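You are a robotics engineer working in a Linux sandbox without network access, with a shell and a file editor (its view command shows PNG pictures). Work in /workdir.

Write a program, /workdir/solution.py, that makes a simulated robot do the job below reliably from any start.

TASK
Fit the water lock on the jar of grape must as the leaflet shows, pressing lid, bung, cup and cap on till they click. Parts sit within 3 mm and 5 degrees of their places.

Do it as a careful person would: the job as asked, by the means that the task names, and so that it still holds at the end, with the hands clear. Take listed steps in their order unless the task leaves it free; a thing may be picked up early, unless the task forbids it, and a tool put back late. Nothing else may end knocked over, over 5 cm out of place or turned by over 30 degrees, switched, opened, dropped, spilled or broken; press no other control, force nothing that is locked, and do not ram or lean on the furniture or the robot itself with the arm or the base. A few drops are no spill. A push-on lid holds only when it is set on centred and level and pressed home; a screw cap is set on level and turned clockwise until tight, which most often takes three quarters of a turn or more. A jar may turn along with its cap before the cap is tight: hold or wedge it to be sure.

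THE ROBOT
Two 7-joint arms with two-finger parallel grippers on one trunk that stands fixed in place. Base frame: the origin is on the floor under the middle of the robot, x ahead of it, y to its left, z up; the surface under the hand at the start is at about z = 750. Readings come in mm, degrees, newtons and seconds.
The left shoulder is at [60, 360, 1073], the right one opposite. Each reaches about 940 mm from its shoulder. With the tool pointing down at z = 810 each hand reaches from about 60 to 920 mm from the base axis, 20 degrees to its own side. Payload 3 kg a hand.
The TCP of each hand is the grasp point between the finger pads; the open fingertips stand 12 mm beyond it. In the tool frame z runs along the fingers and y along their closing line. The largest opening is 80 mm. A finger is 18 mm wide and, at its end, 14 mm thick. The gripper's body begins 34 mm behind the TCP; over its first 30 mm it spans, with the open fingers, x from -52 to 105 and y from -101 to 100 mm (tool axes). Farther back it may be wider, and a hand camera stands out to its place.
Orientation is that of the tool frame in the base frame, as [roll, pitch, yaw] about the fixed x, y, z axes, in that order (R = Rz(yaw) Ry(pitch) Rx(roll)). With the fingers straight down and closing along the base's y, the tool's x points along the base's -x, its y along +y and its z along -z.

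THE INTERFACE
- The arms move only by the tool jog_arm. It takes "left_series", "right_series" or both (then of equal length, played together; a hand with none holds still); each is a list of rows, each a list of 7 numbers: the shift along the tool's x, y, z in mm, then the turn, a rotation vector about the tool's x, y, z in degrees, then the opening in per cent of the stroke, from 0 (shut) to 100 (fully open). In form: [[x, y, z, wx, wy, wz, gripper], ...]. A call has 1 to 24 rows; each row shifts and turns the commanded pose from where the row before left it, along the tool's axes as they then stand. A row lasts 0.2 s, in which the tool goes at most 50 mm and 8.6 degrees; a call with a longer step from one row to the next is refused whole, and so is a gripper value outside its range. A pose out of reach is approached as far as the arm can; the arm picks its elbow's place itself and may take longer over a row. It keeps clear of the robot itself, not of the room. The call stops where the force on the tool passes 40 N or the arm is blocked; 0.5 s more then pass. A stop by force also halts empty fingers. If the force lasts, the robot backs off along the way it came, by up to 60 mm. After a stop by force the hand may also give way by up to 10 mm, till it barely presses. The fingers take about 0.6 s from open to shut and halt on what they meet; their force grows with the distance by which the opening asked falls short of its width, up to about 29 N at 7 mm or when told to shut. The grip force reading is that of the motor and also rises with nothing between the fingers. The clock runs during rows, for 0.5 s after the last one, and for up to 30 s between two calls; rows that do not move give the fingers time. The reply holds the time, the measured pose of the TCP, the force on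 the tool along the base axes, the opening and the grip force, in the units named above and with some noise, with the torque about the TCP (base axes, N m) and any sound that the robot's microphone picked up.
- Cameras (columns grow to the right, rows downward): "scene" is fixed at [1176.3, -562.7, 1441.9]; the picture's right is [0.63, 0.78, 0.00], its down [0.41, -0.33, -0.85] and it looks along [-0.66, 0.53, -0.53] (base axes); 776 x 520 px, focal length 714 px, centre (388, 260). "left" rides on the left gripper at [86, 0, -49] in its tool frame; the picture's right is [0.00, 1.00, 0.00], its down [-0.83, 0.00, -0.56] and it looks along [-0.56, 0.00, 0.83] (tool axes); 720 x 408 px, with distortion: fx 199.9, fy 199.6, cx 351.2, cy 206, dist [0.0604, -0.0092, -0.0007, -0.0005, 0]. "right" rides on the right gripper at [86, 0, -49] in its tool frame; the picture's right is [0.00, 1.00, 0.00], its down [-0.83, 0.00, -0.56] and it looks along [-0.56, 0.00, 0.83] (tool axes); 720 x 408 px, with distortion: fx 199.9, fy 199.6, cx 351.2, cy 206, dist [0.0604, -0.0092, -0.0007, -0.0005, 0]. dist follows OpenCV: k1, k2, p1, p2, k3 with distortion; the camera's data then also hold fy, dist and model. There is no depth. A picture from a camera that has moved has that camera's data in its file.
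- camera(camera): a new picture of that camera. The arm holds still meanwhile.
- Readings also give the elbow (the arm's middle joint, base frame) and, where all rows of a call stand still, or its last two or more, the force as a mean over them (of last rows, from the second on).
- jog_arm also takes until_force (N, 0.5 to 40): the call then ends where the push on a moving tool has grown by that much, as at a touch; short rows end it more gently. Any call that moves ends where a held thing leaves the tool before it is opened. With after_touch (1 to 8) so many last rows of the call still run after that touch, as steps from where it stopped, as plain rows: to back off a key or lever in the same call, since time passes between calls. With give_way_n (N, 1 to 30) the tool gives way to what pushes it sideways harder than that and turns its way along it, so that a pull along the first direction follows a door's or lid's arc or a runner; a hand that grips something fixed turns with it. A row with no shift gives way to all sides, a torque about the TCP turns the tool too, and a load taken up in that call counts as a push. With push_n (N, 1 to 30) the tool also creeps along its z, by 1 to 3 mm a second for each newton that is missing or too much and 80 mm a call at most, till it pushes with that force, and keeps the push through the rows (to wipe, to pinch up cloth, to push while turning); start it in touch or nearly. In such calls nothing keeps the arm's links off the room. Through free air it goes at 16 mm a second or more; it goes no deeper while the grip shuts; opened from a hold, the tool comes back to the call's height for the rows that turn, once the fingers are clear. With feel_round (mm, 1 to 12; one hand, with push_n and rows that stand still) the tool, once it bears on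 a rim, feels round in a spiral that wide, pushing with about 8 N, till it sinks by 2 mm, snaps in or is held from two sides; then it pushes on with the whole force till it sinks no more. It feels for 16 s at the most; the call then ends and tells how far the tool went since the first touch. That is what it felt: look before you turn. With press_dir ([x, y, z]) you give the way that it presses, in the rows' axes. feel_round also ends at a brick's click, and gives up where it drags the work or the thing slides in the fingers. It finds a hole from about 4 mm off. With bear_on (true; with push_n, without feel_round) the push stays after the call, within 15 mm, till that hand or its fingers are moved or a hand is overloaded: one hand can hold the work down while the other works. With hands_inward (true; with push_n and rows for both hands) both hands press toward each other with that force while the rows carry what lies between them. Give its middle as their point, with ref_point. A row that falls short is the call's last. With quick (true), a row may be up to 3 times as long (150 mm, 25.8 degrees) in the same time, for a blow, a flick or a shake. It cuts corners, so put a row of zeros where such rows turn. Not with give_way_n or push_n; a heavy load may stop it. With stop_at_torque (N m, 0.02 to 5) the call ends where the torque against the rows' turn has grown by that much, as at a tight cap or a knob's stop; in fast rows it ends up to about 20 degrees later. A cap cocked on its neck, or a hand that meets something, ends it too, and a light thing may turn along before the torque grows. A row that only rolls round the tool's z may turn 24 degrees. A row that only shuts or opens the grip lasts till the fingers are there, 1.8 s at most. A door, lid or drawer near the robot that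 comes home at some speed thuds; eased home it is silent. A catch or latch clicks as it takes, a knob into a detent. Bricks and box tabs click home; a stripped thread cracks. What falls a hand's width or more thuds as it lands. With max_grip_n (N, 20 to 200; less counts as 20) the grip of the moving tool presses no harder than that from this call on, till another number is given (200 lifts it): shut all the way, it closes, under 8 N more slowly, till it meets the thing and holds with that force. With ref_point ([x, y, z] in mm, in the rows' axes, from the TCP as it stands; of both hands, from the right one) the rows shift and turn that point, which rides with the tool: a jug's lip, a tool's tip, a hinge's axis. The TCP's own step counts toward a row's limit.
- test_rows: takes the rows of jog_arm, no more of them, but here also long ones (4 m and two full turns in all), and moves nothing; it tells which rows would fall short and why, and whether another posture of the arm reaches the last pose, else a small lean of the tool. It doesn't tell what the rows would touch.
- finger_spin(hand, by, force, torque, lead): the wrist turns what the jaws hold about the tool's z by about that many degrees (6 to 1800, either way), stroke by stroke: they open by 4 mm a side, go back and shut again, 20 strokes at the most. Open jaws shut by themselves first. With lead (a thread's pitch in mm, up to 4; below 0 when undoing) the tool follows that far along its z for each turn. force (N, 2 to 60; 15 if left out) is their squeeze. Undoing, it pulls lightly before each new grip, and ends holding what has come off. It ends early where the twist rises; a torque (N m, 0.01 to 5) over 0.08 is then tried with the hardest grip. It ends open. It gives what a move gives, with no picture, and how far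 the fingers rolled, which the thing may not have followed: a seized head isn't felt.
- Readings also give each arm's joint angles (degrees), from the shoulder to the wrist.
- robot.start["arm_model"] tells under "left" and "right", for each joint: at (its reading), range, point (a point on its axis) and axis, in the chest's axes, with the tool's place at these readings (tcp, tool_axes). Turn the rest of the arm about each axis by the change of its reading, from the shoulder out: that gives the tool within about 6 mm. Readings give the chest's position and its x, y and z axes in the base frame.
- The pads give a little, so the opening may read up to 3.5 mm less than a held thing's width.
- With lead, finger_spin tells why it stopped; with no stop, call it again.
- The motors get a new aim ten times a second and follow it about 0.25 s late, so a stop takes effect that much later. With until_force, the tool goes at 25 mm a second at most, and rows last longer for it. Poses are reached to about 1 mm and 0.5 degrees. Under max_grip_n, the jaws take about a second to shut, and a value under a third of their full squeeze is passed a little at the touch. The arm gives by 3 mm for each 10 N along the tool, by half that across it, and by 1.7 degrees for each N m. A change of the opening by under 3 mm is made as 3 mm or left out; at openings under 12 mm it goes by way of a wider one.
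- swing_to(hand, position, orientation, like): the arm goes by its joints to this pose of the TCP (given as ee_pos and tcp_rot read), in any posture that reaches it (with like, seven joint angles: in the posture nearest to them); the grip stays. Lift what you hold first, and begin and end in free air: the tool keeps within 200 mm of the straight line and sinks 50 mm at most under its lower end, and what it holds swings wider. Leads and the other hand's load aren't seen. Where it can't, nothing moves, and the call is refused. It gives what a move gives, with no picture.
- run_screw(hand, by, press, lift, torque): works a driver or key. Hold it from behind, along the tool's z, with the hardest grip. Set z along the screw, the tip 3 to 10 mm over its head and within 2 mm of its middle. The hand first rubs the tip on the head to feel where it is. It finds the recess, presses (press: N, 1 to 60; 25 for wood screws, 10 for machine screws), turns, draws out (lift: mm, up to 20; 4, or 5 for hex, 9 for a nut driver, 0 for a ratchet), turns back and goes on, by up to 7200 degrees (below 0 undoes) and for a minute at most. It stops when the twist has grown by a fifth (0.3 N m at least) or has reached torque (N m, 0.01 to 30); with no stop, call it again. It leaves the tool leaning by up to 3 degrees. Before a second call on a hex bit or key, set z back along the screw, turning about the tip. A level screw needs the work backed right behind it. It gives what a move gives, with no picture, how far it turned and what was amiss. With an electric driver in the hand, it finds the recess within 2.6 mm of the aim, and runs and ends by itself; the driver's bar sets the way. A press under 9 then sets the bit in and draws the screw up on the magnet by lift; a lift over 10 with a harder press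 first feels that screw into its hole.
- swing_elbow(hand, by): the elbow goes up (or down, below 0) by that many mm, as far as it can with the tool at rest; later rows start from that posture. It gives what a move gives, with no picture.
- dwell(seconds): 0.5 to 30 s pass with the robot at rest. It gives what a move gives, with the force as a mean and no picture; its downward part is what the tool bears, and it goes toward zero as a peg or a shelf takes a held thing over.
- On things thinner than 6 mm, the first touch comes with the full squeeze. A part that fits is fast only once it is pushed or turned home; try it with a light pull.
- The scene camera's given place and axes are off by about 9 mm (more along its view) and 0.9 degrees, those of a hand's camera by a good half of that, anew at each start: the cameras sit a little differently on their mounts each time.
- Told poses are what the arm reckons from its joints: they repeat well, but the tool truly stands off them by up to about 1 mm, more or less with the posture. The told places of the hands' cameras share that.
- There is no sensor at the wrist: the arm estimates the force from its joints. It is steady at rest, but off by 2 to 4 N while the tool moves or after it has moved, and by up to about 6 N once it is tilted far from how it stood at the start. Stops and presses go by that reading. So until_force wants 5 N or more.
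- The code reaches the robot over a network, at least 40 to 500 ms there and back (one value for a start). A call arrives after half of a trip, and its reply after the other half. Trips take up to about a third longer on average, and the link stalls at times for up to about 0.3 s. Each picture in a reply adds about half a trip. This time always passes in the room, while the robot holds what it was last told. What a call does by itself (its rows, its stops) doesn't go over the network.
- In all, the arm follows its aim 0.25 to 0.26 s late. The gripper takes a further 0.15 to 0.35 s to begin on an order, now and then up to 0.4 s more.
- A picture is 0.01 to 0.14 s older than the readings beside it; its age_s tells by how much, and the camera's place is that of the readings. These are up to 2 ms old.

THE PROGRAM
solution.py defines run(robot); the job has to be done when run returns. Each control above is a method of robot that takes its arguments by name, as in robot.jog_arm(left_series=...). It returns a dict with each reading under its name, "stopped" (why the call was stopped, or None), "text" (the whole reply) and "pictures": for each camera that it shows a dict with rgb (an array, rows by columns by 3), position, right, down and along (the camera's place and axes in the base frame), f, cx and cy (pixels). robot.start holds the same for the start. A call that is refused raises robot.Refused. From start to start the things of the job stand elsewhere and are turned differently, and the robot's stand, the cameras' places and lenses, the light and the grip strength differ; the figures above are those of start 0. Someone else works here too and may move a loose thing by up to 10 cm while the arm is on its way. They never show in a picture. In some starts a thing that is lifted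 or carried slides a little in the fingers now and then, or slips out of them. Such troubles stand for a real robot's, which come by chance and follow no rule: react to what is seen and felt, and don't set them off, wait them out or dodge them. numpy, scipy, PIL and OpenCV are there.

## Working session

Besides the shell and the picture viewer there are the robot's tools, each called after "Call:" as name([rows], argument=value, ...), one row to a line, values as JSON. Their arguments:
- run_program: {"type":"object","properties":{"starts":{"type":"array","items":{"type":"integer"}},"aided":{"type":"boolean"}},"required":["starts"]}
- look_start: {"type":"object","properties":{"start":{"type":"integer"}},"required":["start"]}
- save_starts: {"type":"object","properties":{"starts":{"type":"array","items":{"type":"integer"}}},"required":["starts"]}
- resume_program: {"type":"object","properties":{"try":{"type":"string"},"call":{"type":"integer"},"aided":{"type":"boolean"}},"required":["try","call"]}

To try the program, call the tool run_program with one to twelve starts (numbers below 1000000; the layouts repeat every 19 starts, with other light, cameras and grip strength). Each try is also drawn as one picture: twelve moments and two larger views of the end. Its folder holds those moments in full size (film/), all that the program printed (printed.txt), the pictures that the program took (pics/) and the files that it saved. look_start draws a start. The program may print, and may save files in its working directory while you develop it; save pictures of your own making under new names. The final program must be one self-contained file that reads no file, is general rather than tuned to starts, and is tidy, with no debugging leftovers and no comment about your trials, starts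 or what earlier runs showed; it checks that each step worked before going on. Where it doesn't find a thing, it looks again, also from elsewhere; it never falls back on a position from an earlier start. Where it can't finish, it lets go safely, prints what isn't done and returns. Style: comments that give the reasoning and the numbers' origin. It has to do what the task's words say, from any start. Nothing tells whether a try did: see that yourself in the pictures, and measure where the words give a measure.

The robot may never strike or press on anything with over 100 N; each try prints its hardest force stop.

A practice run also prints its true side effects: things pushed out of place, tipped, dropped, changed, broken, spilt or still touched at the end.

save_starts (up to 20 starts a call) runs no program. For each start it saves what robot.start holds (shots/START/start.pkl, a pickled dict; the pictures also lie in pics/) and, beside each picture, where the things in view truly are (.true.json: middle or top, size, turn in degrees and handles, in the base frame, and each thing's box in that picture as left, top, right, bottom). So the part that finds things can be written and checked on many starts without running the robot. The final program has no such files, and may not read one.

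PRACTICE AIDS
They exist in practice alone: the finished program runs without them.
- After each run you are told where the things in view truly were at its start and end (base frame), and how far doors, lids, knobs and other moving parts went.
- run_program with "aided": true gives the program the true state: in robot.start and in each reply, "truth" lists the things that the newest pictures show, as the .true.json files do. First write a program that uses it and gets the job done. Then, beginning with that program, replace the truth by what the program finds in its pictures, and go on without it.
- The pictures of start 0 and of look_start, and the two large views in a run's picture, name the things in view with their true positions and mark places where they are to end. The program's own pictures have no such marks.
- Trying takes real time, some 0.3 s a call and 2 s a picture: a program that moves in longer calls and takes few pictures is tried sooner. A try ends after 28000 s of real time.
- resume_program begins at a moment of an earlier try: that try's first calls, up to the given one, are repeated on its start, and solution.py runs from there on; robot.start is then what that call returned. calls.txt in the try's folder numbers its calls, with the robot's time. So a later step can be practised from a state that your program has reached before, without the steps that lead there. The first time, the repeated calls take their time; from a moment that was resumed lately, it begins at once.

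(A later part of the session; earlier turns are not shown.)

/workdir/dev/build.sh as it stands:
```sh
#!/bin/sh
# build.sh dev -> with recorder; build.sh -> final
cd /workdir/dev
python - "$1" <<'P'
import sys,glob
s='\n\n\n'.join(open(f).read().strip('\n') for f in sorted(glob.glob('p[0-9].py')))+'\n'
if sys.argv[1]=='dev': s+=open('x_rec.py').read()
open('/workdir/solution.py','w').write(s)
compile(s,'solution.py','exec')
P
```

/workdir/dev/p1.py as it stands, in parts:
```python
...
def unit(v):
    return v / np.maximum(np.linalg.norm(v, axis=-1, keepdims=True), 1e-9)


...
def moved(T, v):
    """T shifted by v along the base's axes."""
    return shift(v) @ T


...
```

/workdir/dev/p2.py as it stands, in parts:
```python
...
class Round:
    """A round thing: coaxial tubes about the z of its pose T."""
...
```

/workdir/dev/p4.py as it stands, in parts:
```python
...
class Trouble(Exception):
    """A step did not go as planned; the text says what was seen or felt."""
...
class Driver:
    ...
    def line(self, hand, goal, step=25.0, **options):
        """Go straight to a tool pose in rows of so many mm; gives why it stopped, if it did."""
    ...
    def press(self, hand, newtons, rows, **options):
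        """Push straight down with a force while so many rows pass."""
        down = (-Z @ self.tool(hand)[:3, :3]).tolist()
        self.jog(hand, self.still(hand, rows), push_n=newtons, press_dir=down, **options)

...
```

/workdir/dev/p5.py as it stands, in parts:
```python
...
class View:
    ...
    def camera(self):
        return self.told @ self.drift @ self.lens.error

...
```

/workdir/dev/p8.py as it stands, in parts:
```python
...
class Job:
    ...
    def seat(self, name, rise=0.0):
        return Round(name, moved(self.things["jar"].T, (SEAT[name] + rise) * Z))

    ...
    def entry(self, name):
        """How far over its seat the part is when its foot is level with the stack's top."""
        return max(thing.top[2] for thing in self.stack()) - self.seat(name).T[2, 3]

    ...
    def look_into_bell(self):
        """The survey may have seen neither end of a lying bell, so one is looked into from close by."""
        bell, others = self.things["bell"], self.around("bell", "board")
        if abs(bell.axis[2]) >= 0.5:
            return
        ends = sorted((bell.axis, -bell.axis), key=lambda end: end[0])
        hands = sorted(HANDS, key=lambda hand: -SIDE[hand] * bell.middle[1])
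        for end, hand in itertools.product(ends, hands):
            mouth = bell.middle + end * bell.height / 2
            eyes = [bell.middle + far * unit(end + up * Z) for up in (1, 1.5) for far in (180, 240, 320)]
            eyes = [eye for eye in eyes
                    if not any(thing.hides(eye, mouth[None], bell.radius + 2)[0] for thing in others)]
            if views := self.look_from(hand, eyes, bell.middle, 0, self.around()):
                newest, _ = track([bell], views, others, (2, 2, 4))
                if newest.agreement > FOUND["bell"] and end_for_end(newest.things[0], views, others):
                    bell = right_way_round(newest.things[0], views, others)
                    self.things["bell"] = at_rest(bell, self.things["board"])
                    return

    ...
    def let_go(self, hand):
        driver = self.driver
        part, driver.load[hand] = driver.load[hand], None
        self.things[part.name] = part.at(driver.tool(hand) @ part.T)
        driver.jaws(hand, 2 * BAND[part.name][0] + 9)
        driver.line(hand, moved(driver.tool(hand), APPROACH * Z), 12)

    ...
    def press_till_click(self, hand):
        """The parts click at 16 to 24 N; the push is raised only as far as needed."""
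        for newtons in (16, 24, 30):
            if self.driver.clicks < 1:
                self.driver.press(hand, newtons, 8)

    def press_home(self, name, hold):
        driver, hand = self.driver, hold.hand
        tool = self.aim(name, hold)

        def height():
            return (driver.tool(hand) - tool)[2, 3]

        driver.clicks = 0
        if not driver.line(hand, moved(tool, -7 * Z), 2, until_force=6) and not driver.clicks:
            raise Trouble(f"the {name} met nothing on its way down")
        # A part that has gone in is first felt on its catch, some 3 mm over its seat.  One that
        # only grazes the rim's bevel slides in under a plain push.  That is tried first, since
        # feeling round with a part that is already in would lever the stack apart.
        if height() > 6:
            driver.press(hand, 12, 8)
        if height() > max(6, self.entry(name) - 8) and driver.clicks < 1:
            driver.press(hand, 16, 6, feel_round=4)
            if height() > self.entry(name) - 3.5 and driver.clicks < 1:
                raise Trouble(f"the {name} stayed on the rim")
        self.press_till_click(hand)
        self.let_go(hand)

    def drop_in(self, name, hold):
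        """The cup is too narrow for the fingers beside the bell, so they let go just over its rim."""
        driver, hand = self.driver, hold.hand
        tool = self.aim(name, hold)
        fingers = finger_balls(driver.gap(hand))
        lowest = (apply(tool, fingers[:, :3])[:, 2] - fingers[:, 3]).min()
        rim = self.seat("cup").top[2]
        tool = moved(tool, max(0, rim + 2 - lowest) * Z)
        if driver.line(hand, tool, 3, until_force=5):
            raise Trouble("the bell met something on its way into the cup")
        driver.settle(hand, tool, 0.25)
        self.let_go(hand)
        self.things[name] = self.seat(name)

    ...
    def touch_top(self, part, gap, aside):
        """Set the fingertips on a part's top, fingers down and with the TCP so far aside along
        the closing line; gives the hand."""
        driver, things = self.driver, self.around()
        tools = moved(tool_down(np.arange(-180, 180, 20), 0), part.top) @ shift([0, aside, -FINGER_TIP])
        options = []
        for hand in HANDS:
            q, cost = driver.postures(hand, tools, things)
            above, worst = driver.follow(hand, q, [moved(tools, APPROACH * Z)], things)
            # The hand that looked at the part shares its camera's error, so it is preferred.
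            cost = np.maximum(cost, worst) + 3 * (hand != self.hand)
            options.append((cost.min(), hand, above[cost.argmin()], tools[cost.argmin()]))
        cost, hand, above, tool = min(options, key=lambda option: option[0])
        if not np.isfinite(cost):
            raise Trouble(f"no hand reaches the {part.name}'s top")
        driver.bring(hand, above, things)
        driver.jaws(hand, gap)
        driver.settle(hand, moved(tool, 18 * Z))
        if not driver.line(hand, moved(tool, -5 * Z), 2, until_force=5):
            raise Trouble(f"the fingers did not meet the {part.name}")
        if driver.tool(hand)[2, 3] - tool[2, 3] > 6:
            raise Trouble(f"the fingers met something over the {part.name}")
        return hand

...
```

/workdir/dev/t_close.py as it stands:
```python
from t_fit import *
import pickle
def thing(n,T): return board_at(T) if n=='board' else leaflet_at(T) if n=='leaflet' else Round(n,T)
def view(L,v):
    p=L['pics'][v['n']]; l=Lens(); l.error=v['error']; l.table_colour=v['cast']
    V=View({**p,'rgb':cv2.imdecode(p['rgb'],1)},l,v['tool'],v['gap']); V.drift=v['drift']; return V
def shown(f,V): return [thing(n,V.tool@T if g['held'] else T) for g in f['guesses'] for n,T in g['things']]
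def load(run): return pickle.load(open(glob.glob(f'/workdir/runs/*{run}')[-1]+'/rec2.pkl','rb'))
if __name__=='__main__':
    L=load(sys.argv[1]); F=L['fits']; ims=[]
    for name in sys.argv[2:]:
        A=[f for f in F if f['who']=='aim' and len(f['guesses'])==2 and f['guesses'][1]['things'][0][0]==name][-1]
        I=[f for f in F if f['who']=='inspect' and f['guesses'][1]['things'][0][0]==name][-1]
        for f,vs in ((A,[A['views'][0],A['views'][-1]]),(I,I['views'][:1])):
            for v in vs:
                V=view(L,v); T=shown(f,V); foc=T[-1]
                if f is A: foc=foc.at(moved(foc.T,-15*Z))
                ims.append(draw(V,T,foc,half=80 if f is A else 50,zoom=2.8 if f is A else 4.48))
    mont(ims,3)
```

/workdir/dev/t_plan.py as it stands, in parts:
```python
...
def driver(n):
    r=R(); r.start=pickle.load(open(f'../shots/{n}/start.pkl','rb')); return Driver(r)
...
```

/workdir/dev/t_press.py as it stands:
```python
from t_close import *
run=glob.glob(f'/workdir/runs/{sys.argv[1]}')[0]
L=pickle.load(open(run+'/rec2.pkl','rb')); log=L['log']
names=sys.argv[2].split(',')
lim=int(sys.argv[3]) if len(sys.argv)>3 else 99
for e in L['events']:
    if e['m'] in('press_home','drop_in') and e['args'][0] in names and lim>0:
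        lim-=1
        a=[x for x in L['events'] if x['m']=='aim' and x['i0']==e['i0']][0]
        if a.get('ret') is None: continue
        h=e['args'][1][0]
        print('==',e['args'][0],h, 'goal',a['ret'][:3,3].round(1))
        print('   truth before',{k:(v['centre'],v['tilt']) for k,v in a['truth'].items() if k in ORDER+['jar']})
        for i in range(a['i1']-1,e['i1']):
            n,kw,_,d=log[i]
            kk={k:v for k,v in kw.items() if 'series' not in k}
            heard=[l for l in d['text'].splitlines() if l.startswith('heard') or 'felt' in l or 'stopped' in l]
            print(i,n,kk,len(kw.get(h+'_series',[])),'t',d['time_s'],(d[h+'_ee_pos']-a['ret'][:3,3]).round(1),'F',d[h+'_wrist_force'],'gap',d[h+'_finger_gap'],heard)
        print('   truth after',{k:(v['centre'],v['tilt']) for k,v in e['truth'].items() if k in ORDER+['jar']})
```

```bash
cd /workdir; cat > dev/e2.py <<'EOF'
import numpy as np
from scipy.spatial.transform import Rotation
def run(robot):
    d=robot.start; h='left'
    def show(tag,d):
        print(tag,d[h+"_ee_pos"],d[h+"_wrist_force"],d[h+'_finger_gap'],[l[:40] for l in d["text"].splitlines() if "heard" in l or "stopped" in l or "went" in l])
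        r=robot.camera(camera="scene"); print('   ',[(t["name"][-4:], t["centre"][2], t.get("tilt")) for t in r.get("truth") or []][:5])
        return d
    def jog(rows,**kw): return robot.jog_arm(**{h+'_series':[[float(v) for v in r] for r in rows]},**kw)
    def rot(d): return Rotation.from_euler("xyz",d[h+"_tcp_rot"],degrees=True).as_matrix()
    down=-np.eye(3)[2]@rot(d)
    jog([[*(-15*down),0,0,0,100]]*3)
    R=Rotation.from_euler("xyz",[-180,55,45.3],degrees=True).as_matrix()
    goal=np.array([572.3,-74.5,975.]); back=goal-90*R[:,2]+[0,0,40]
    d=show('swing',robot.swing_to(hand=h,position=back.tolist(),orientation=[-180,55,45.3],like=[16.2, 33.1, 15.4, 83.9, 39.7, 81.9, -116.9]))
    def to(d,p,n,g,**kw): return jog([[*((p-np.array(d[h+'_ee_pos']))@rot(d)/n),0,0,0,g]]*n,**kw)
    d=to(d,goal-90*R[:,2],3,100)
    d=show('in',to(d,goal,12,100,until_force=8))
    jog([[0,0,0,0,0,0,0]]); d=show('shut',jog([[0,0,0,0,0,0,0]]))
    down=-np.eye(3)[2]@rot(d)
    for n in (16,24,30): show(n,jog([[0,0,0,0,0,0,0]]*8,push_n=n,press_dir=down.tolist()))
    show('up',jog([[*(-1*down),0,0,0,0]]*8,until_force=38))
EOF
cp dev/e2.py solution.py
```

```text
(no output)
```

Call:
resume_program(try="031_start238", call=304, aided=true)

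```text
start 238: the program ran to its end; ended at 424 s after 17 calls; force stops 0; side effects: lock cup is still touched; lock cap is still touched; picture: runs/033_start238/film.png
truly, at the start (base frame, mm): water lock bell middle [715.0, 168.0, 761.0], turned 177.0 degrees; collared lid middle [559.0, -276.0, 772.0], turned 141.0 degrees; rubber bung middle [663.0, -145.0, 771.0], turned 161.0 degrees; water lock cup middle [567.0, 162.0, 773.0], turned 125.0 degrees; vented cap middle [630.0, 95.0, 765.0], turned 90.0 degrees; jar of grape must middle [570.0, -75.0, 840.0], turned 90.0 degrees; wine board middle [590.0, -75.0, 768.0], turned 90.0 degrees; water lock leaflet middle [306.0, -342.0, 883.0], turned 90.0 degrees
truly, at the end (base frame, mm): water lock bell middle [572.0, -77.0, 978.0], turned -122.0 degrees; collared lid middle [571.0, -77.0, 927.0], turned 137.0 degrees; rubber bung middle [571.0, -77.0, 941.0], turned 63.0 degrees; water lock cup middle [571.0, -77.0, 969.0], turned 59.0 degrees; vented cap middle [571.0, -78.0, 1005.0], turned 136.0 degrees; jar of grape must middle [572.0, -76.0, 840.0], turned 90.0 degrees; wine board middle [590.0, -76.0, 768.0], turned 90.0 degrees; water lock leaflet middle [306.0, -342.0, 883.0], turned 90.0 degrees
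swing [624.1, -21.9, 1066.3] [0.4, -0.2, -1.4] 79.9 []
    [('bell', 980.0, 0), (' lid', 928.0, 0), ('bung', 943.0, 0), (' cup', 970.0, 0), (' cap', 1007.0, 0)]
in [572.8, -74.8, 974.9] [1.4, 2.1, -0.9] 79.9 []
    [('bell', 980.0, 2), (' lid', 928.0, 0), ('bung', 943.0, 2), (' cup', 971.0, 2), (' cap', 1007.0, 2)]
shut [572.8, -74.4, 975.0] [1.2, 2.8, -2.0] 40.7 []
    [('bell', 980.0, 2), (' lid', 928.0, 0), ('bung', 943.0, 2), (' cup', 971.0, 2), (' cap', 1007.0, 2)]
16 [572.8, -74.7, 974.0] [-2.5, 4.1, 16.4] 40.7 []
    [('bell', 979.0, 2), (' lid', 928.0, 0), ('bung', 942.0, 2), (' cup', 970.0, 2), (' cap', 1006.0, 2)]
24 [573.0, -74.8, 973.1] [0.9, 3.8, 22.1] 40.7 ['heard: snap, pop']
    [('bell', 978.0, 0), (' lid', 927.0, 0), ('bung', 941.0, 0), (' cup', 969.0, 0), (' cap', 1005.0, 0)]
30 [573.2, -74.9, 973.1] [-1.6, 4.6, 30.9] 40.7 []
    [('bell', 978.0, 0), (' lid', 927.0, 0), ('bung', 941.0, 0), (' cup', 969.0, 0), (' cap', 1005.0, 0)]
up [573.2, -74.9, 973.1] [-0.3, 1.9, 12.9] 40.7 []
    [('bell', 978.0, 0), (' lid', 927.0, 0), ('bung', 941.0, 0), (' cup', 969.0, 0), (' cap', 1005.0, 0)]
```

```bash
cd /workdir; python - <<'EOF'
s=open('dev/e2.py').read()
s=s.replace("""    for n in (16,24,30): show(n,jog([[0,0,0,0,0,0,0]]*8,push_n=n,press_dir=down.tolist()))
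    show('up',jog([[*(-1*down),0,0,0,0]]*8,until_force=38))
""","""    for n in (16,24): show(n,jog([[0,0,0,0,0,0,0]]*8,push_n=n,press_dir=down.tolist()))
    jog([[0,0,0,0,0,0,75]]); d=show('open',jog([[0,0,0,0,0,0,75]]))
    d=show('re',to(d,goal-[0,0,3],2,75))
    jog([[0,0,0,0,0,0,0]]); d=show('shut',jog([[0,0,0,0,0,0,0]]))
    show('up',jog([[*(-1*down),0,0,0,0]]*8,until_force=8))
    jog([[0,0,0,0,0,0,75]]); d=show('open',jog([[0,0,0,0,0,0,75]]))
""")
open('solution.py','w').write(s)
EOF
```

```text
(no output)
```

Call:
resume_program(try="031_start238", call=304, aided=true)

```text
start 238: the program ran to its end; ended at 430 s after 26 calls; force stops 0; side effects: lock cap is still touched; picture: runs/034_start238/film.png
truly, at the start (base frame, mm): water lock bell middle [715.0, 168.0, 761.0], turned 177.0 degrees; collared lid middle [559.0, -276.0, 772.0], turned 141.0 degrees; rubber bung middle [663.0, -145.0, 771.0], turned 161.0 degrees; water lock cup middle [567.0, 162.0, 773.0], turned 125.0 degrees; vented cap middle [630.0, 95.0, 765.0], turned 90.0 degrees; jar of grape must middle [570.0, -75.0, 840.0], turned 90.0 degrees; wine board middle [590.0, -75.0, 768.0], turned 90.0 degrees; water lock leaflet middle [306.0, -342.0, 883.0], turned 90.0 degrees
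truly, at the end (base frame, mm): water lock bell middle [571.0, -76.0, 980.0], turned -121.0 degrees; collared lid middle [571.0, -77.0, 927.0], turned 137.0 degrees; rubber bung middle [571.0, -77.0, 942.0], turned 64.0 degrees; water lock cup middle [570.0, -77.0, 970.0], turned 61.0 degrees; vented cap middle [570.0, -77.0, 1007.0], turned 137.0 degrees; jar of grape must middle [571.0, -76.0, 840.0], turned 90.0 degrees; wine board middle [590.0, -75.0, 768.0], turned 90.0 degrees; water lock leaflet middle [306.0, -342.0, 883.0], turned 90.0 degrees
swing [624.1, -21.9, 1066.3] [0.4, -0.2, -1.4] 79.9 []
    [('bell', 980.0, 0), (' lid', 928.0, 0), ('bung', 943.0, 0), (' cup', 970.0, 0), (' cap', 1007.0, 0)]
in [572.8, -74.8, 974.9] [1.4, 2.1, -0.9] 79.9 []
    [('bell', 980.0, 2), (' lid', 928.0, 0), ('bung', 943.0, 2), (' cup', 971.0, 2), (' cap', 1007.0, 2)]
shut [572.8, -74.4, 975.0] [1.2, 2.8, -2.0] 40.7 []
    [('bell', 980.0, 2), (' lid', 928.0, 0), ('bung', 943.0, 2), (' cup', 971.0, 2), (' cap', 1007.0, 2)]
16 [572.8, -74.7, 974.0] [-2.5, 4.1, 16.4] 40.7 []
    [('bell', 979.0, 2), (' lid', 928.0, 0), ('bung', 942.0, 2), (' cup', 970.0, 2), (' cap', 1006.0, 2)]
24 [573.0, -74.8, 973.1] [0.8, 3.8, 21.9] 40.7 ['heard: snap, pop']
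    [('bell', 978.0, 0), (' lid', 927.0, 0), ('bung', 941.0, 0), (' cup', 969.0, 0), (' cap', 1005.0, 0)]
open [573.2, -74.6, 973.1] [1.4, 0.7, -1.0] 59.8 []
    [('bell', 978.0, 0), (' lid', 927.0, 0), ('bung', 941.0, 0), (' cup', 969.0, 0), (' cap', 1005.0, 0)]
re [571.8, -74.1, 961.1] [4.2, 4.4, 0.6] 59.8 []
    [('bell', 978.0, 0), (' lid', 927.0, 0), ('bung', 941.0, 0), (' cup', 969.0, 0), (' cap', 1005.0, 0)]
shut [572.1, -74.4, 961.0] [3.5, -0.3, -0.2] 41.0 []
    [('bell', 978.0, 0), (' lid', 927.0, 0), ('bung', 941.0, 0), (' cup', 969.0, 0), (' cap', 1005.0, 0)]
up [572.0, -74.7, 962.5] [2.0, 0.8, -2.3] 41.0 ['stopped in row 4 (left hand): the force ']
    [('bell', 980.0, 0), (' lid', 927.0, 0), ('bung', 942.0, 0), (' cup', 970.0, 0), (' cap', 1007.0, 0)]
open [571.7, -73.9, 962.6] [1.7, 1.5, 0.0] 59.8 []
    [('bell', 980.0, 0), (' lid', 927.0, 0), ('bung', 942.0, 0), (' cup', 970.0, 0), (' cap', 1007.0, 0)]
```

View /workdir/runs/034_start238/film.png

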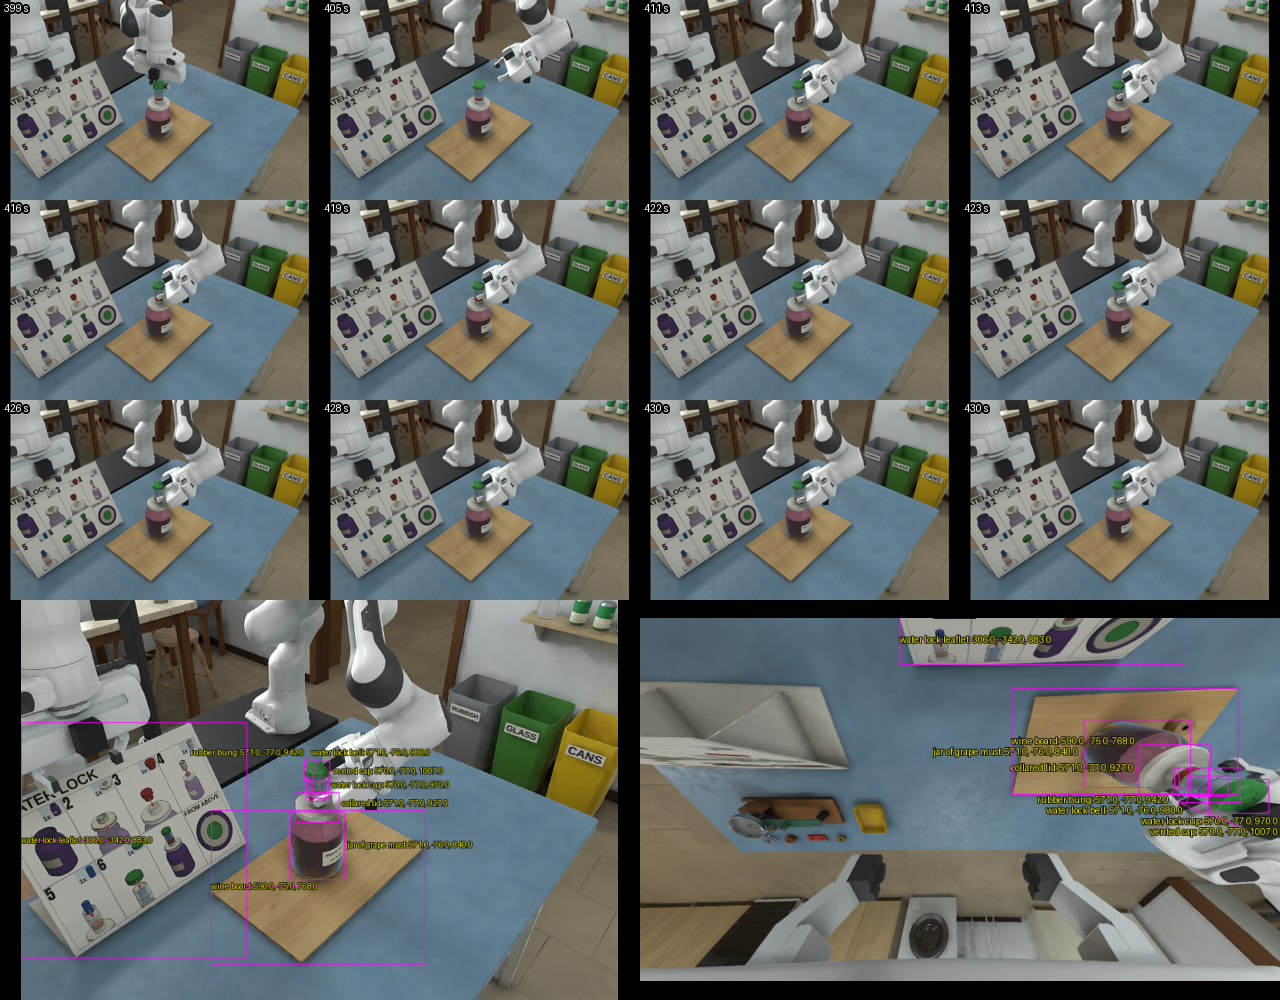

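```bash
cd /workdir/dev; cat p3.py | sed -n 1,60p; sed -n 90,188p p2.py
```

```text
# ---------------------------------------------------------------------------- the robot's shape

HANDS = ("left", "right")
SIDE = {"left": 1, "right": -1}
CAMERA_AT = np.array([86.0, 0, -49])            # the hand camera in the tool frame, as given
CAMERA_ALONG = unit(np.array([-0.56, 0, 0.83]))
FINGER_TIP, FINGER_HALF = 12.0, 9.0             # tips beyond the TCP; half a finger's width


def other(hand):
    return HANDS[1 - HANDS.index(hand)]


def grid_of_balls(xs, ys, zs, radius):
    return [(x, y, z, radius) for x in xs for y in ys for z in zs]


def finger_balls(gap):
    """Balls (x, y, z, radius) in the tool frame that fill both fingers at an opening."""
    one = np.array(grid_of_balls((-7.5, 0, 7.5), (1.5, 7, 12.5), (10.5, 5, -1), 2.0)
                   + grid_of_balls((-3, 3), (8,), (-6,), 7.5)
                   + grid_of_balls((-3, 3), (13,), (-15,), 8.0)
                   + grid_of_balls((-3, 3), (18,), (-26,), 9.0)) + [0, gap / 2, 0, 0]
    return np.vstack([one, one * [1, -1, 1, 1]])


def hand_balls(hand):
    """The same for the gripper's body, camera and last wrist link, with 3 mm to spare."""
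    return np.array(
        grid_of_balls((-11, 11), np.linspace(-89, 89, 11), (-47,), 16)           # body, low end
        + grid_of_balls((-16, 16), np.linspace(-85, 85, 9), (-70, -90, -108), 19)
        + grid_of_balls((-41,), (-7, 7), (-48, -64, -80), 14)                    # box on its back
        + [(90, 0, -56, 25), (70, 0, -72, 14), (55, 0, -83, 14), (40, 0, -94, 14)]    # camera
        + grid_of_balls((0,), (0,), (-128, -160, -190, -220, -250), 51)          # wrist
        + grid_of_balls((-14, 14), (SIDE[hand] * 42, SIDE[hand] * 62), (-128,), 31), float)


class Arm:
    """Kinematics of one arm from robot.start["arm_model"]; every method takes batches."""

    def __init__(self, hand, start):
        model = start["arm_model"][hand]
        chest = pose(np.array(start["chest axes"]).T, start["chest position"])
        self.hand = hand
        self.zero = np.array(model["at"])
        self.low, self.high = np.array(model["range"]).T
        self.points = apply(chest, np.array(model["point"]))
        self.axes = unit(np.array(model["axis"]) @ chest[:3, :3].T)
        self.tool = chest @ pose(Rotation.from_matrix(np.array(model["tool_axes"]).T).as_matrix(),
                                 model["tcp"])
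        self.shoulder = self.points[0]

    def forward(self, q):
        """Tool poses, and a point and the axis of each joint."""
        T, points, axes = np.tile(np.eye(4), (len(q), 1, 1)), [], []
        for j, (point, axis) in enumerate(zip(self.points, self.axes)):
            points.append(T[:, :3, :3] @ point + T[:, :3, 3])
            axes.append(T[:, :3, :3] @ axis)
            T = T @ shift(point) @ turn(axis, q[:, j] - self.zero[j]) @ shift(-point)
        return T @ self.tool, np.stack(points, 1), np.stack(axes, 1)
                if r and not solid(r - 0.01 * out, h + 0.01 * up)]

    def edges(self, eye, spacing):
        """Points on its rims, walls' outlines and dark lines; for each its direction, the shift
        to where its bevelled edge shows, and whether it is a dark line."""
        o = apply(inv(self.T), eye[None])[0]
        bare_glass = self.name == "jar"           # it has no edges to rely on
        rings = [(r, h, 0, 0) for r, h in LINES.get(self.name, [])]
        found = []
        for r, h, out, up in rings + ([] if bare_glass else self.corners()):
            radial = ring(1, 0, max(12, int(2 * np.pi * r / spacing)))
            points, along = r * radial + h * Z, np.cross(Z, radial)
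            # The line of sight passes a corner where it leaves both faces on the same side.
            normal = unit(np.cross(points - o, along))
            a, b = out * np.sum(normal * radial, 1), up * normal[:, 2]
            cut = BEVEL * (a * b > 0) * np.sign(a) * np.minimum(np.abs(a), np.abs(b))
            found.append((points, along, -cut[:, None] * normal, np.full(len(a), out == 0)))
        for _, r, h0, h1 in [] if bare_glass else self.tubes:
            if np.hypot(o[0], o[1]) > 1.05 * r:
                count = max(1, int((h1 - h0) / spacing))
                h = h0 + (np.arange(count) + 0.5) * (h1 - h0) / count
                for side in (-1, 1):
                    a = np.arctan2(o[1], o[0]) + side * np.arccos(r / np.hypot(o[0], o[1]))
                    found.append((np.outer(h, Z) + [r * np.cos(a), r * np.sin(a), 0],
                                  np.tile(Z, (count, 1)), np.zeros((count, 3)), np.zeros(count, bool)))
        points, along, inset, dark = map(np.concatenate, zip(*found))
        return apply(self.T, points), along @ self.T[:3, :3].T, inset @ self.T[:3, :3].T, dark

    def balls(self):
        """Balls (x, y, z, radius) in its own frame that cover it, for carrying it past things."""
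        return np.array([[(r - 4) * np.cos(a), (r - 4) * np.sin(a), h, 7]
                         for _, r, h0, h1 in self.tubes for h in np.arange(h0 + 3, h1 + 1, 10)
                         for a in np.linspace(0, 2 * np.pi, int(r / 2) + 1, endpoint=False)])

    def lowest(self):
        """Height of its lowest point."""
        lean = np.sqrt(max(0.0, 1 - self.axis[2] ** 2))
        return self.T[2, 3] + min(h * self.axis[2] - r * lean
                                  for _, r, h0, h1 in self.tubes for h in (h0, h1))


class Block:
    """A convex thing with flat faces: a section in x and z, drawn out along y."""

    def __init__(self, name, T, section, width):
        self.name, self.T = name, T
        self.section, self.width = np.array(section, float), width
        step = np.roll(self.section, -1, 0) - self.section
        normals = unit(np.column_stack([step[:, 1], 0 * step[:, 0], -step[:, 0]]))
        self.normals = np.vstack([normals, Y, -Y])
        self.offsets = np.r_[np.sum(normals[:, ::2] * self.section, 1), width / 2, width / 2]

    @property
    def middle(self):
        return self.T[:3, 3]

    def at(self, T):
        return Block(self.name, T, self.section, self.width)

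    def distance(self, points):
        p = apply(inv(self.T), points)
        depth = p @ self.normals.T - self.offsets
        x, z, outside = p[..., 0], p[..., 2], np.inf
        for (x0, z0), (dx, dz) in zip(self.section, np.roll(self.section, -1, 0) - self.section):
            u = np.clip(((x - x0) * dx + (z - z0) * dz) / (dx * dx + dz * dz), 0, 1)
            outside = np.minimum(outside, np.hypot(x - x0 - u * dx, z - z0 - u * dz))
        outside = np.hypot(outside * (depth[..., :-2].max(-1) > 0), depth[..., -2:].max(-1).clip(0))
        return np.where(outside > 0, outside, depth.max(-1))

    def hides(self, eye, points, grow=0.0):
        start = apply(inv(self.T), eye[None]) @ self.normals.T - self.offsets - grow
        rate = (points - eye) @ self.T[:3, :3] @ self.normals.T + 1e-12
        t = -start / rate
        return (np.where(rate < 0, t, 0).max(1).clip(0) < np.where(rate > 0, t, 1).min(1).clip(None, 1))

    def edges(self, eye, spacing):
        """Points on the outline of its first face (the board's top, the leaflet's page)."""
        (x0, z0), (x1, z1) = self.section[:2]
        w = self.width / 2
        corners = np.array([[x0, -w, z0], [x1, -w, z1], [x1, w, z1], [x0, w, z0]])
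        points, along = [], []
        for a, b in zip(corners, np.roll(corners, -1, 0)):
            count = max(4, int(np.linalg.norm(b - a) / (3 * spacing)))
            points.append(a + np.outer((np.arange(count) + 0.5) / count, b - a))
            along.append(np.tile(unit(b - a), (count, 1)))
        points = apply(self.T, np.vstack(points))
        return points, np.vstack(along) @ self.T[:3, :3].T, 0 * points, np.zeros(len(points), bool)


def board_at(T):
    """The wine board: 260 x 420 x 8."""
    return Block("board", T, [(130, 8), (-130, 8), (-130, 0), (130, 0)], 420)


def leaflet_at(T):
    """The leaflet: a leaning A3 page on a stand 193 deep and 265 high; it faces its own +x."""
    return Block("leaflet", T, [(0, 0), (-134, 265), (-193, 0)], 420)
```

```bash
cd /workdir; python - <<'EOF'
s=open('dev/e2.py').read()
s=s.replace("""    for n in (16,24,30): show(n,jog([[0,0,0,0,0,0,0]]*8,push_n=n,press_dir=down.tolist()))
    show('up',jog([[*(-1*down),0,0,0,0]]*8,until_force=38))
""","""    for n in (16,24): show(n,jog([[0,0,0,0,0,0,0]]*8,push_n=n,press_dir=down.tolist()))
    jog([[0,0,0,0,0,0,100]]); d=jog([[0,0,0,0,0,0,100]])
    d=jog([[*(-10*down),0,0,0,100]]*1+[[0,0,-15,0,0,0,100]]*6)
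    d=show('away',jog([[*(-20*down),0,0,0,100]]*3))
    d=robot.swing_to(hand=h,position=[571.5,-76,1080],orientation=[-180,0,105.4],like=[38.1, 23.2, 2.9, 89.2, -1.5, 68.5, -33.3])
    d=to(d,np.array([571.5,-76,1040]),3,35); down=-np.eye(3)[2]@rot(d)
    d=show('touch',jog([[*(2*down),0,0,0,35]]*12,until_force=5))
    for n in (16,24,30): show(n,jog([[0,0,0,0,0,0,35]]*8,push_n=n,press_dir=down.tolist()))
    d=show('up',jog([[*(-8*down),0,0,0,35]]*4))
    d=jog([[0,0,0,0,0,0,75]]*3)
    d=to(d,np.array([571.5,-76,1012]),4,75)
    jog([[0,0,0,0,0,0,0]]); d=show('shut',jog([[0,0,0,0,0,0,0]]))
    show('pull',jog([[*(-1*down),0,0,0,0]]*10,until_force=9))
    jog([[0,0,0,0,0,0,75]]); d=show('open',jog([[0,0,0,0,0,0,75]]))
""")
open('solution.py','w').write(s); open('dev/e3.py','w').write(s)
EOF
```

```text
(no output)
```

Call:
resume_program(try="031_start238", call=304, aided=true)

```text
start 238: the program ran to its end; ended at 453 s after 40 calls; force stops 0; side effects: none; picture: runs/035_start238/film.png
truly, at the start (base frame, mm): water lock bell middle [715.0, 168.0, 761.0], turned 177.0 degrees; collared lid middle [559.0, -276.0, 772.0], turned 141.0 degrees; rubber bung middle [663.0, -145.0, 771.0], turned 161.0 degrees; water lock cup middle [567.0, 162.0, 773.0], turned 125.0 degrees; vented cap middle [630.0, 95.0, 765.0], turned 90.0 degrees; jar of grape must middle [570.0, -75.0, 840.0], turned 90.0 degrees; wine board middle [590.0, -75.0, 768.0], turned 90.0 degrees; water lock leaflet middle [306.0, -342.0, 883.0], turned 90.0 degrees
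truly, at the end (base frame, mm): water lock bell middle [573.0, -77.0, 978.0], turned -122.0 degrees; collared lid middle [572.0, -77.0, 927.0], turned 137.0 degrees; rubber bung middle [572.0, -77.0, 941.0], turned 63.0 degrees; water lock cup middle [572.0, -77.0, 969.0], turned 59.0 degrees; vented cap middle [571.0, -78.0, 1005.0], turned 135.0 degrees; jar of grape must middle [572.0, -76.0, 840.0], turned 89.0 degrees; wine board middle [591.0, -76.0, 768.0], turned 90.0 degrees; water lock leaflet middle [306.0, -342.0, 883.0], turned 90.0 degrees
swing [624.1, -21.9, 1066.3] [0.4, -0.2, -1.4] 79.9 []
    [('bell', 980.0, 0), (' lid', 928.0, 0), ('bung', 943.0, 0), (' cup', 970.0, 0), (' cap', 1007.0, 0)]
in [572.4, -74.5, 975.3] [2.6, 1.6, -0.7] 79.9 []
    [('bell', 980.0, 2), (' lid', 928.0, 0), ('bung', 943.0, 2), (' cup', 971.0, 2), (' cap', 1007.0, 2)]
shut [572.6, -74.4, 975.5] [2.0, 1.5, -1.3] 41.0 []
    [('bell', 980.0, 2), (' lid', 928.0, 0), ('bung', 943.0, 2), (' cup', 971.0, 2), (' cap', 1007.0, 2)]
16 [573.0, -74.7, 974.6] [-1.8, 2.6, 16.1] 41.0 []
    [('bell', 979.0, 2), (' lid', 928.0, 0), ('bung', 942.0, 2), (' cup', 970.0, 2), (' cap', 1006.0, 2)]
24 [573.6, -74.7, 973.3] [-1.1, 5.4, 23.3] 40.7 ['heard: snap, pop']
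    [('bell', 978.0, 0), (' lid', 927.0, 0), ('bung', 941.0, 0), (' cup', 969.0, 0), (' cap', 1005.0, 0)]
away [624.5, -22.3, 1083.5] [0.4, 1.1, -2.8] 79.9 []
    [('bell', 978.0, 0), (' lid', 927.0, 0), ('bung', 941.0, 0), (' cup', 969.0, 0), (' cap', 1005.0, 0)]
touch [571.6, -76.2, 1024.5] [0.7, -0.4, 0.0] 28.1 ['stopped in row 10 (left hand): the force']
    [('bell', 978.0, 0), (' lid', 927.0, 0), ('bung', 941.0, 0), (' cup', 969.0, 0), (' cap', 1005.0, 0)]
16 [571.8, -76.5, 1024.2] [-0.1, 1.6, 15.3] 28.1 []
    [('bell', 978.0, 0), (' lid', 927.0, 0), ('bung', 941.0, 0), (' cup', 969.0, 0), (' cap', 1005.0, 0)]
24 [571.9, -76.6, 1024.1] [-1.5, 2.9, 25.1] 28.1 []
    [('bell', 978.0, 0), (' lid', 927.0, 0), ('bung', 941.0, 0), (' cup', 969.0, 0), (' cap', 1005.0, 0)]
30 [571.9, -76.6, 1024.3] [-2.2, 3.6, 29.9] 28.1 []
    [('bell', 978.0, 0), (' lid', 927.0, 0), ('bung', 941.0, 0), (' cup', 969.0, 0), (' cap', 1005.0, 0)]
up [571.2, -76.2, 1036.9] [1.7, 0.1, 0.1] 28.1 []
    [('bell', 978.0, 0), (' lid', 927.0, 0), ('bung', 941.0, 0), (' cup', 969.0, 0), (' cap', 1005.0, 0)]
shut [570.8, -75.6, 1012.6] [2.0, 1.5, 1.3] 47.2 []
    [('bell', 978.0, 0), (' lid', 927.0, 0), ('bung', 941.0, 0), (' cup', 969.0, 0), (' cap', 1005.0, 0)]
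pull [570.9, -75.6, 1012.7] [2.2, 1.9, 0.6] 47.2 ['stopped in row 6 (left hand): the force ']
    [('bell', 978.0, 0), (' lid', 927.0, 0), ('bung', 941.0, 0), (' cup', 969.0, 0), (' cap', 1005.0, 0)]
open [570.9, -75.6, 1012.6] [3.2, 1.0, 0.8] 60.1 []
    [('bell', 978.0, 0), (' lid', 927.0, 0), ('bung', 941.0, 0), (' cup', 969.0, 0), (' cap', 1005.0, 0)]
```

```bash
cd /workdir/dev; python t_press.py 031_start244 bell 3 | cut -c1-260; python - <<'EOF'
from t_close import *
L=load('031_start239'); log=L['log']
for e in L['events']:
    if e['m']=='nudge':
        print(e['truth']['bell'],e['truth']['cup']['centre'], Round('bell',e['things']['bell']).top if 'bell' in e['things'] else None)
        for i in range(e['i1']-5,e['i1']+3):
            n,kw,_,d=log[i]
            print(i,n,{k:v for k,v in kw.items() if 'series' not in k and k not in('like','position','orientation')},[ (h,d[h+'_ee_pos'],d[h+'_wrist_force'],d[h+'_finger_gap']) for h in ('left','right') if h+'_series' in kw or kw.get('hand')==h],d['stopped'])
EOF
awk 'length>104{print FILENAME": "FNR}' p[0-9].py; cat x_rec.py
```

```text
== bell right goal [ 566.9 -129.6 1002.8]
   truth before {'bell': ([570.0, -125.0, 1034.0], 3), 'lid': ([571.0, -125.0, 928.0], 0), 'bung': ([571.0, -125.0, 941.0], 0), 'cup': ([571.0, -125.0, 969.0], 0), 'cap': ([643.0, 89.0, 764.0], 18), 'jar': ([571.0, -125.0, 840.0], 0)}
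309 jog_arm {} 1 t 441.8 [ 0.7 -0.1 54.5] F [-1.2, -1.8, -3.2] gap 21.7 []
310 jog_arm {'until_force': 5} 11 t 443.7 [-0.1  0.7 43.9] F [-1.1, -2.4, -0.6] gap 21.7 ["stopped in row 6 (right hand): the force on the tool changed by as much as was asked; the commanded pose now lies on the row's line, as far along as the tool got"]
   truth after {'bell': ([570.0, -124.0, 1023.0], 3), 'lid': ([571.0, -125.0, 928.0], 0), 'bung': ([571.0, -125.0, 941.0], 0), 'cup': ([571.0, -125.0, 969.0], 0), 'cap': ([643.0, 89.0, 764.0], 18), 'jar': ([571.0, -125.0, 840.0], 0)}
== bell right goal [ 567.  -129.5 1002.9]
   truth before {'bell': ([570.0, -125.0, 1033.0], 3), 'lid': ([571.0, -125.0, 928.0], 0), 'bung': ([571.0, -125.0, 941.0], 0), 'cup': ([571.0, -125.0, 969.0], 0), 'cap': ([643.0, 89.0, 764.0], 18), 'jar': ([571.0, -125.0, 840.0], 0)}
328 jog_arm {} 1 t 462.8 [-0.3 -0.5 54.2] F [0.2, -0.3, -0.6] gap 21.7 []
329 jog_arm {'until_force': 5} 11 t 465.7 [-0.1  0.2 25. ] F [1.0, -1.2, 2.1] gap 21.7 []
330 jog_arm {} 1 t 466.7 [ 0.2 -0.2 24. ] F [0.6, -3.7, 1.4] gap 21.7 []
331 jog_arm {} 1 t 467.6 [ 0.3 -0.1 23.8] F [0.8, -2.3, 0.5] gap 21.7 []
332 jog_arm {} 1 t 468.6 [-0.2  0.6 23.7] F [1.7, -1.9, -0.2] gap 21.7 []
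333 jog_arm {} 1 t 469.5 [-0.5 -1.  23.8] F [0.7, -0.4, -0.2] gap 21.7 []
334 jog_arm {} 1 t 470.8 [-0.5 -0.4 23.9] F [0.0, -0.4, 0.0] gap 31.6 []
335 jog_arm {} 1 t 471.8 [-0.5 -0.4 23.9] F [-0.1, -0.5, -0.1] gap 31.6 []
336 jog_arm {} 5 t 473.5 [-0.3 -0.5 79.6] F [-0.8, -1.3, -1.6] gap 31.6 []
   truth after {'bell': ([572.0, -123.0, 979.0], 0), 'lid': ([571.0, -125.0, 928.0], 0), 'bung': ([571.0, -125.0, 941.0], 0), 'cup': ([571.0, -125.0, 969.0], 0), 'cap': ([643.0, 89.0, 764.0], 18), 'jar': ([571.0, -125.0, 840.0], 0)}
{'name': 'water lock bell', 'centre': [779.0, -25.0, 978.0], 'size': [23.0, 23.0, 40.0], 'yaw': -133.0, 'tilt': 0, 'foot_top_z': [958.0, 998.0]} [780.0, -25.0, 969.0] [ 778.1151711   -23.13601506 1001.34991647]
304 jog_arm {} [('right', [755.4, -36.9, 1032.1], [-0.1, 0.6, 1.4], 40.0)] None
305 jog_arm {} [('right', [755.3, -36.4, 1030.9], [-0.3, 0.5, 0.8], 40.0)] None
306 jog_arm {} [('right', [754.2, -36.6, 1031.4], [-0.8, 0.6, 0.1], 40.0)] None
307 jog_arm {} [('right', [754.0, -36.5, 1031.1], [-0.6, 0.3, 0.1], 40.0)] None
308 jog_arm {'until_force': 5} [('right', [755.4, -36.1, 1010.6], [-0.2, 0.2, 3.1], 39.8)] None
309 jog_arm {'until_force': 10} [('right', [755.3, -36.2, 1063.9], [-0.8, -0.3, -0.9], 40.0)] None
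310 swing_to {'hand': 'right'} [('right', [736.4, -215.1, 1139.9], [-0.4, 0.4, 0.0], 40.0)] None
311 swing_to {'hand': 'right'} [('right', [643.4, -369.4, 1181.1], [0.9, 0.9, 0.1], 40.0)] None
p8.py: 203


import sys; sys.path.insert(0,'/workdir/dev')
import rec as _rec
run = _rec.instrument(globals())
```

```bash
cd /workdir/dev; python - <<'EOF'
s=open('p8.py').read()
def rep(a,b):
    global s
    assert s.count(a)==1,a
    s=s.replace(a,b)
rep("""            eyes = [bell.middle + far * unit(end + up * Z) for up in (1, 1.5) for far in (180, 240, 320)]
""","""            eyes = [bell.middle + mm * unit(end + up * Z) for up in (1, 1.5) for mm in (180, 240, 320)]
""")
rep("""        # A part that has gone in is first felt on its catch, some 3 mm over its seat.  One that
        # only grazes the rim's bevel slides in under a plain push.  That is tried first, since
        # feeling round with a part that is already in would lever the stack apart.
        if height() > 6:
            driver.press(hand, 12, 8)
        if height() > max(6, self.entry(name) - 8) and driver.clicks < 1:
            driver.press(hand, 16, 6, feel_round=4)
            if height() > self.entry(name) - 3.5 and driver.clicks < 1:
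                raise Trouble(f"the {name} stayed on the rim")
        self.press_till_click(hand)
        self.let_go(hand)
""","""        # If the cap snaps while the jaws hold it, it jerks the parts under it and they can pop out.
        # So it is only set on here, below the 12 N at which it may click, and pressed once let go.
        push, search = (7, 8) if name == "cap" else (12, 16)
        # A part that has gone in is first felt on its catch, some 3 mm over its seat.  One that
        # only grazes the rim's bevel slides in under a plain push, without feeling round.
        if height() > 6:
            driver.press(hand, push, 8)
        if height() > max(6, self.entry(name) - 8) and driver.clicks < 1:
            driver.press(hand, search, 6, feel_round=4)
            if height() > self.entry(name) - 3.5 and driver.clicks < 1:
                raise Trouble(f"the {name} stayed on the rim")
        if name != "cap":
            self.press_till_click(hand)
        self.let_go(hand)
""")
rep("if driver.line(hand, tool, 3, until_force=5):","if driver.line(hand, tool, 3, until_force=7):")
rep("moved(tool, -5 * Z), 2, until_force=5):\n            raise Trouble(f\"the fingers did not","moved(tool, -8 * Z), 2, until_force=5):\n            raise Trouble(f\"the fingers did not")
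open('p8.py','w').write(s)
EOF
awk 'length>104{print FILENAME": "FNR}' p[0-9].py; ./build.sh dev
```

```text
(no output)
```

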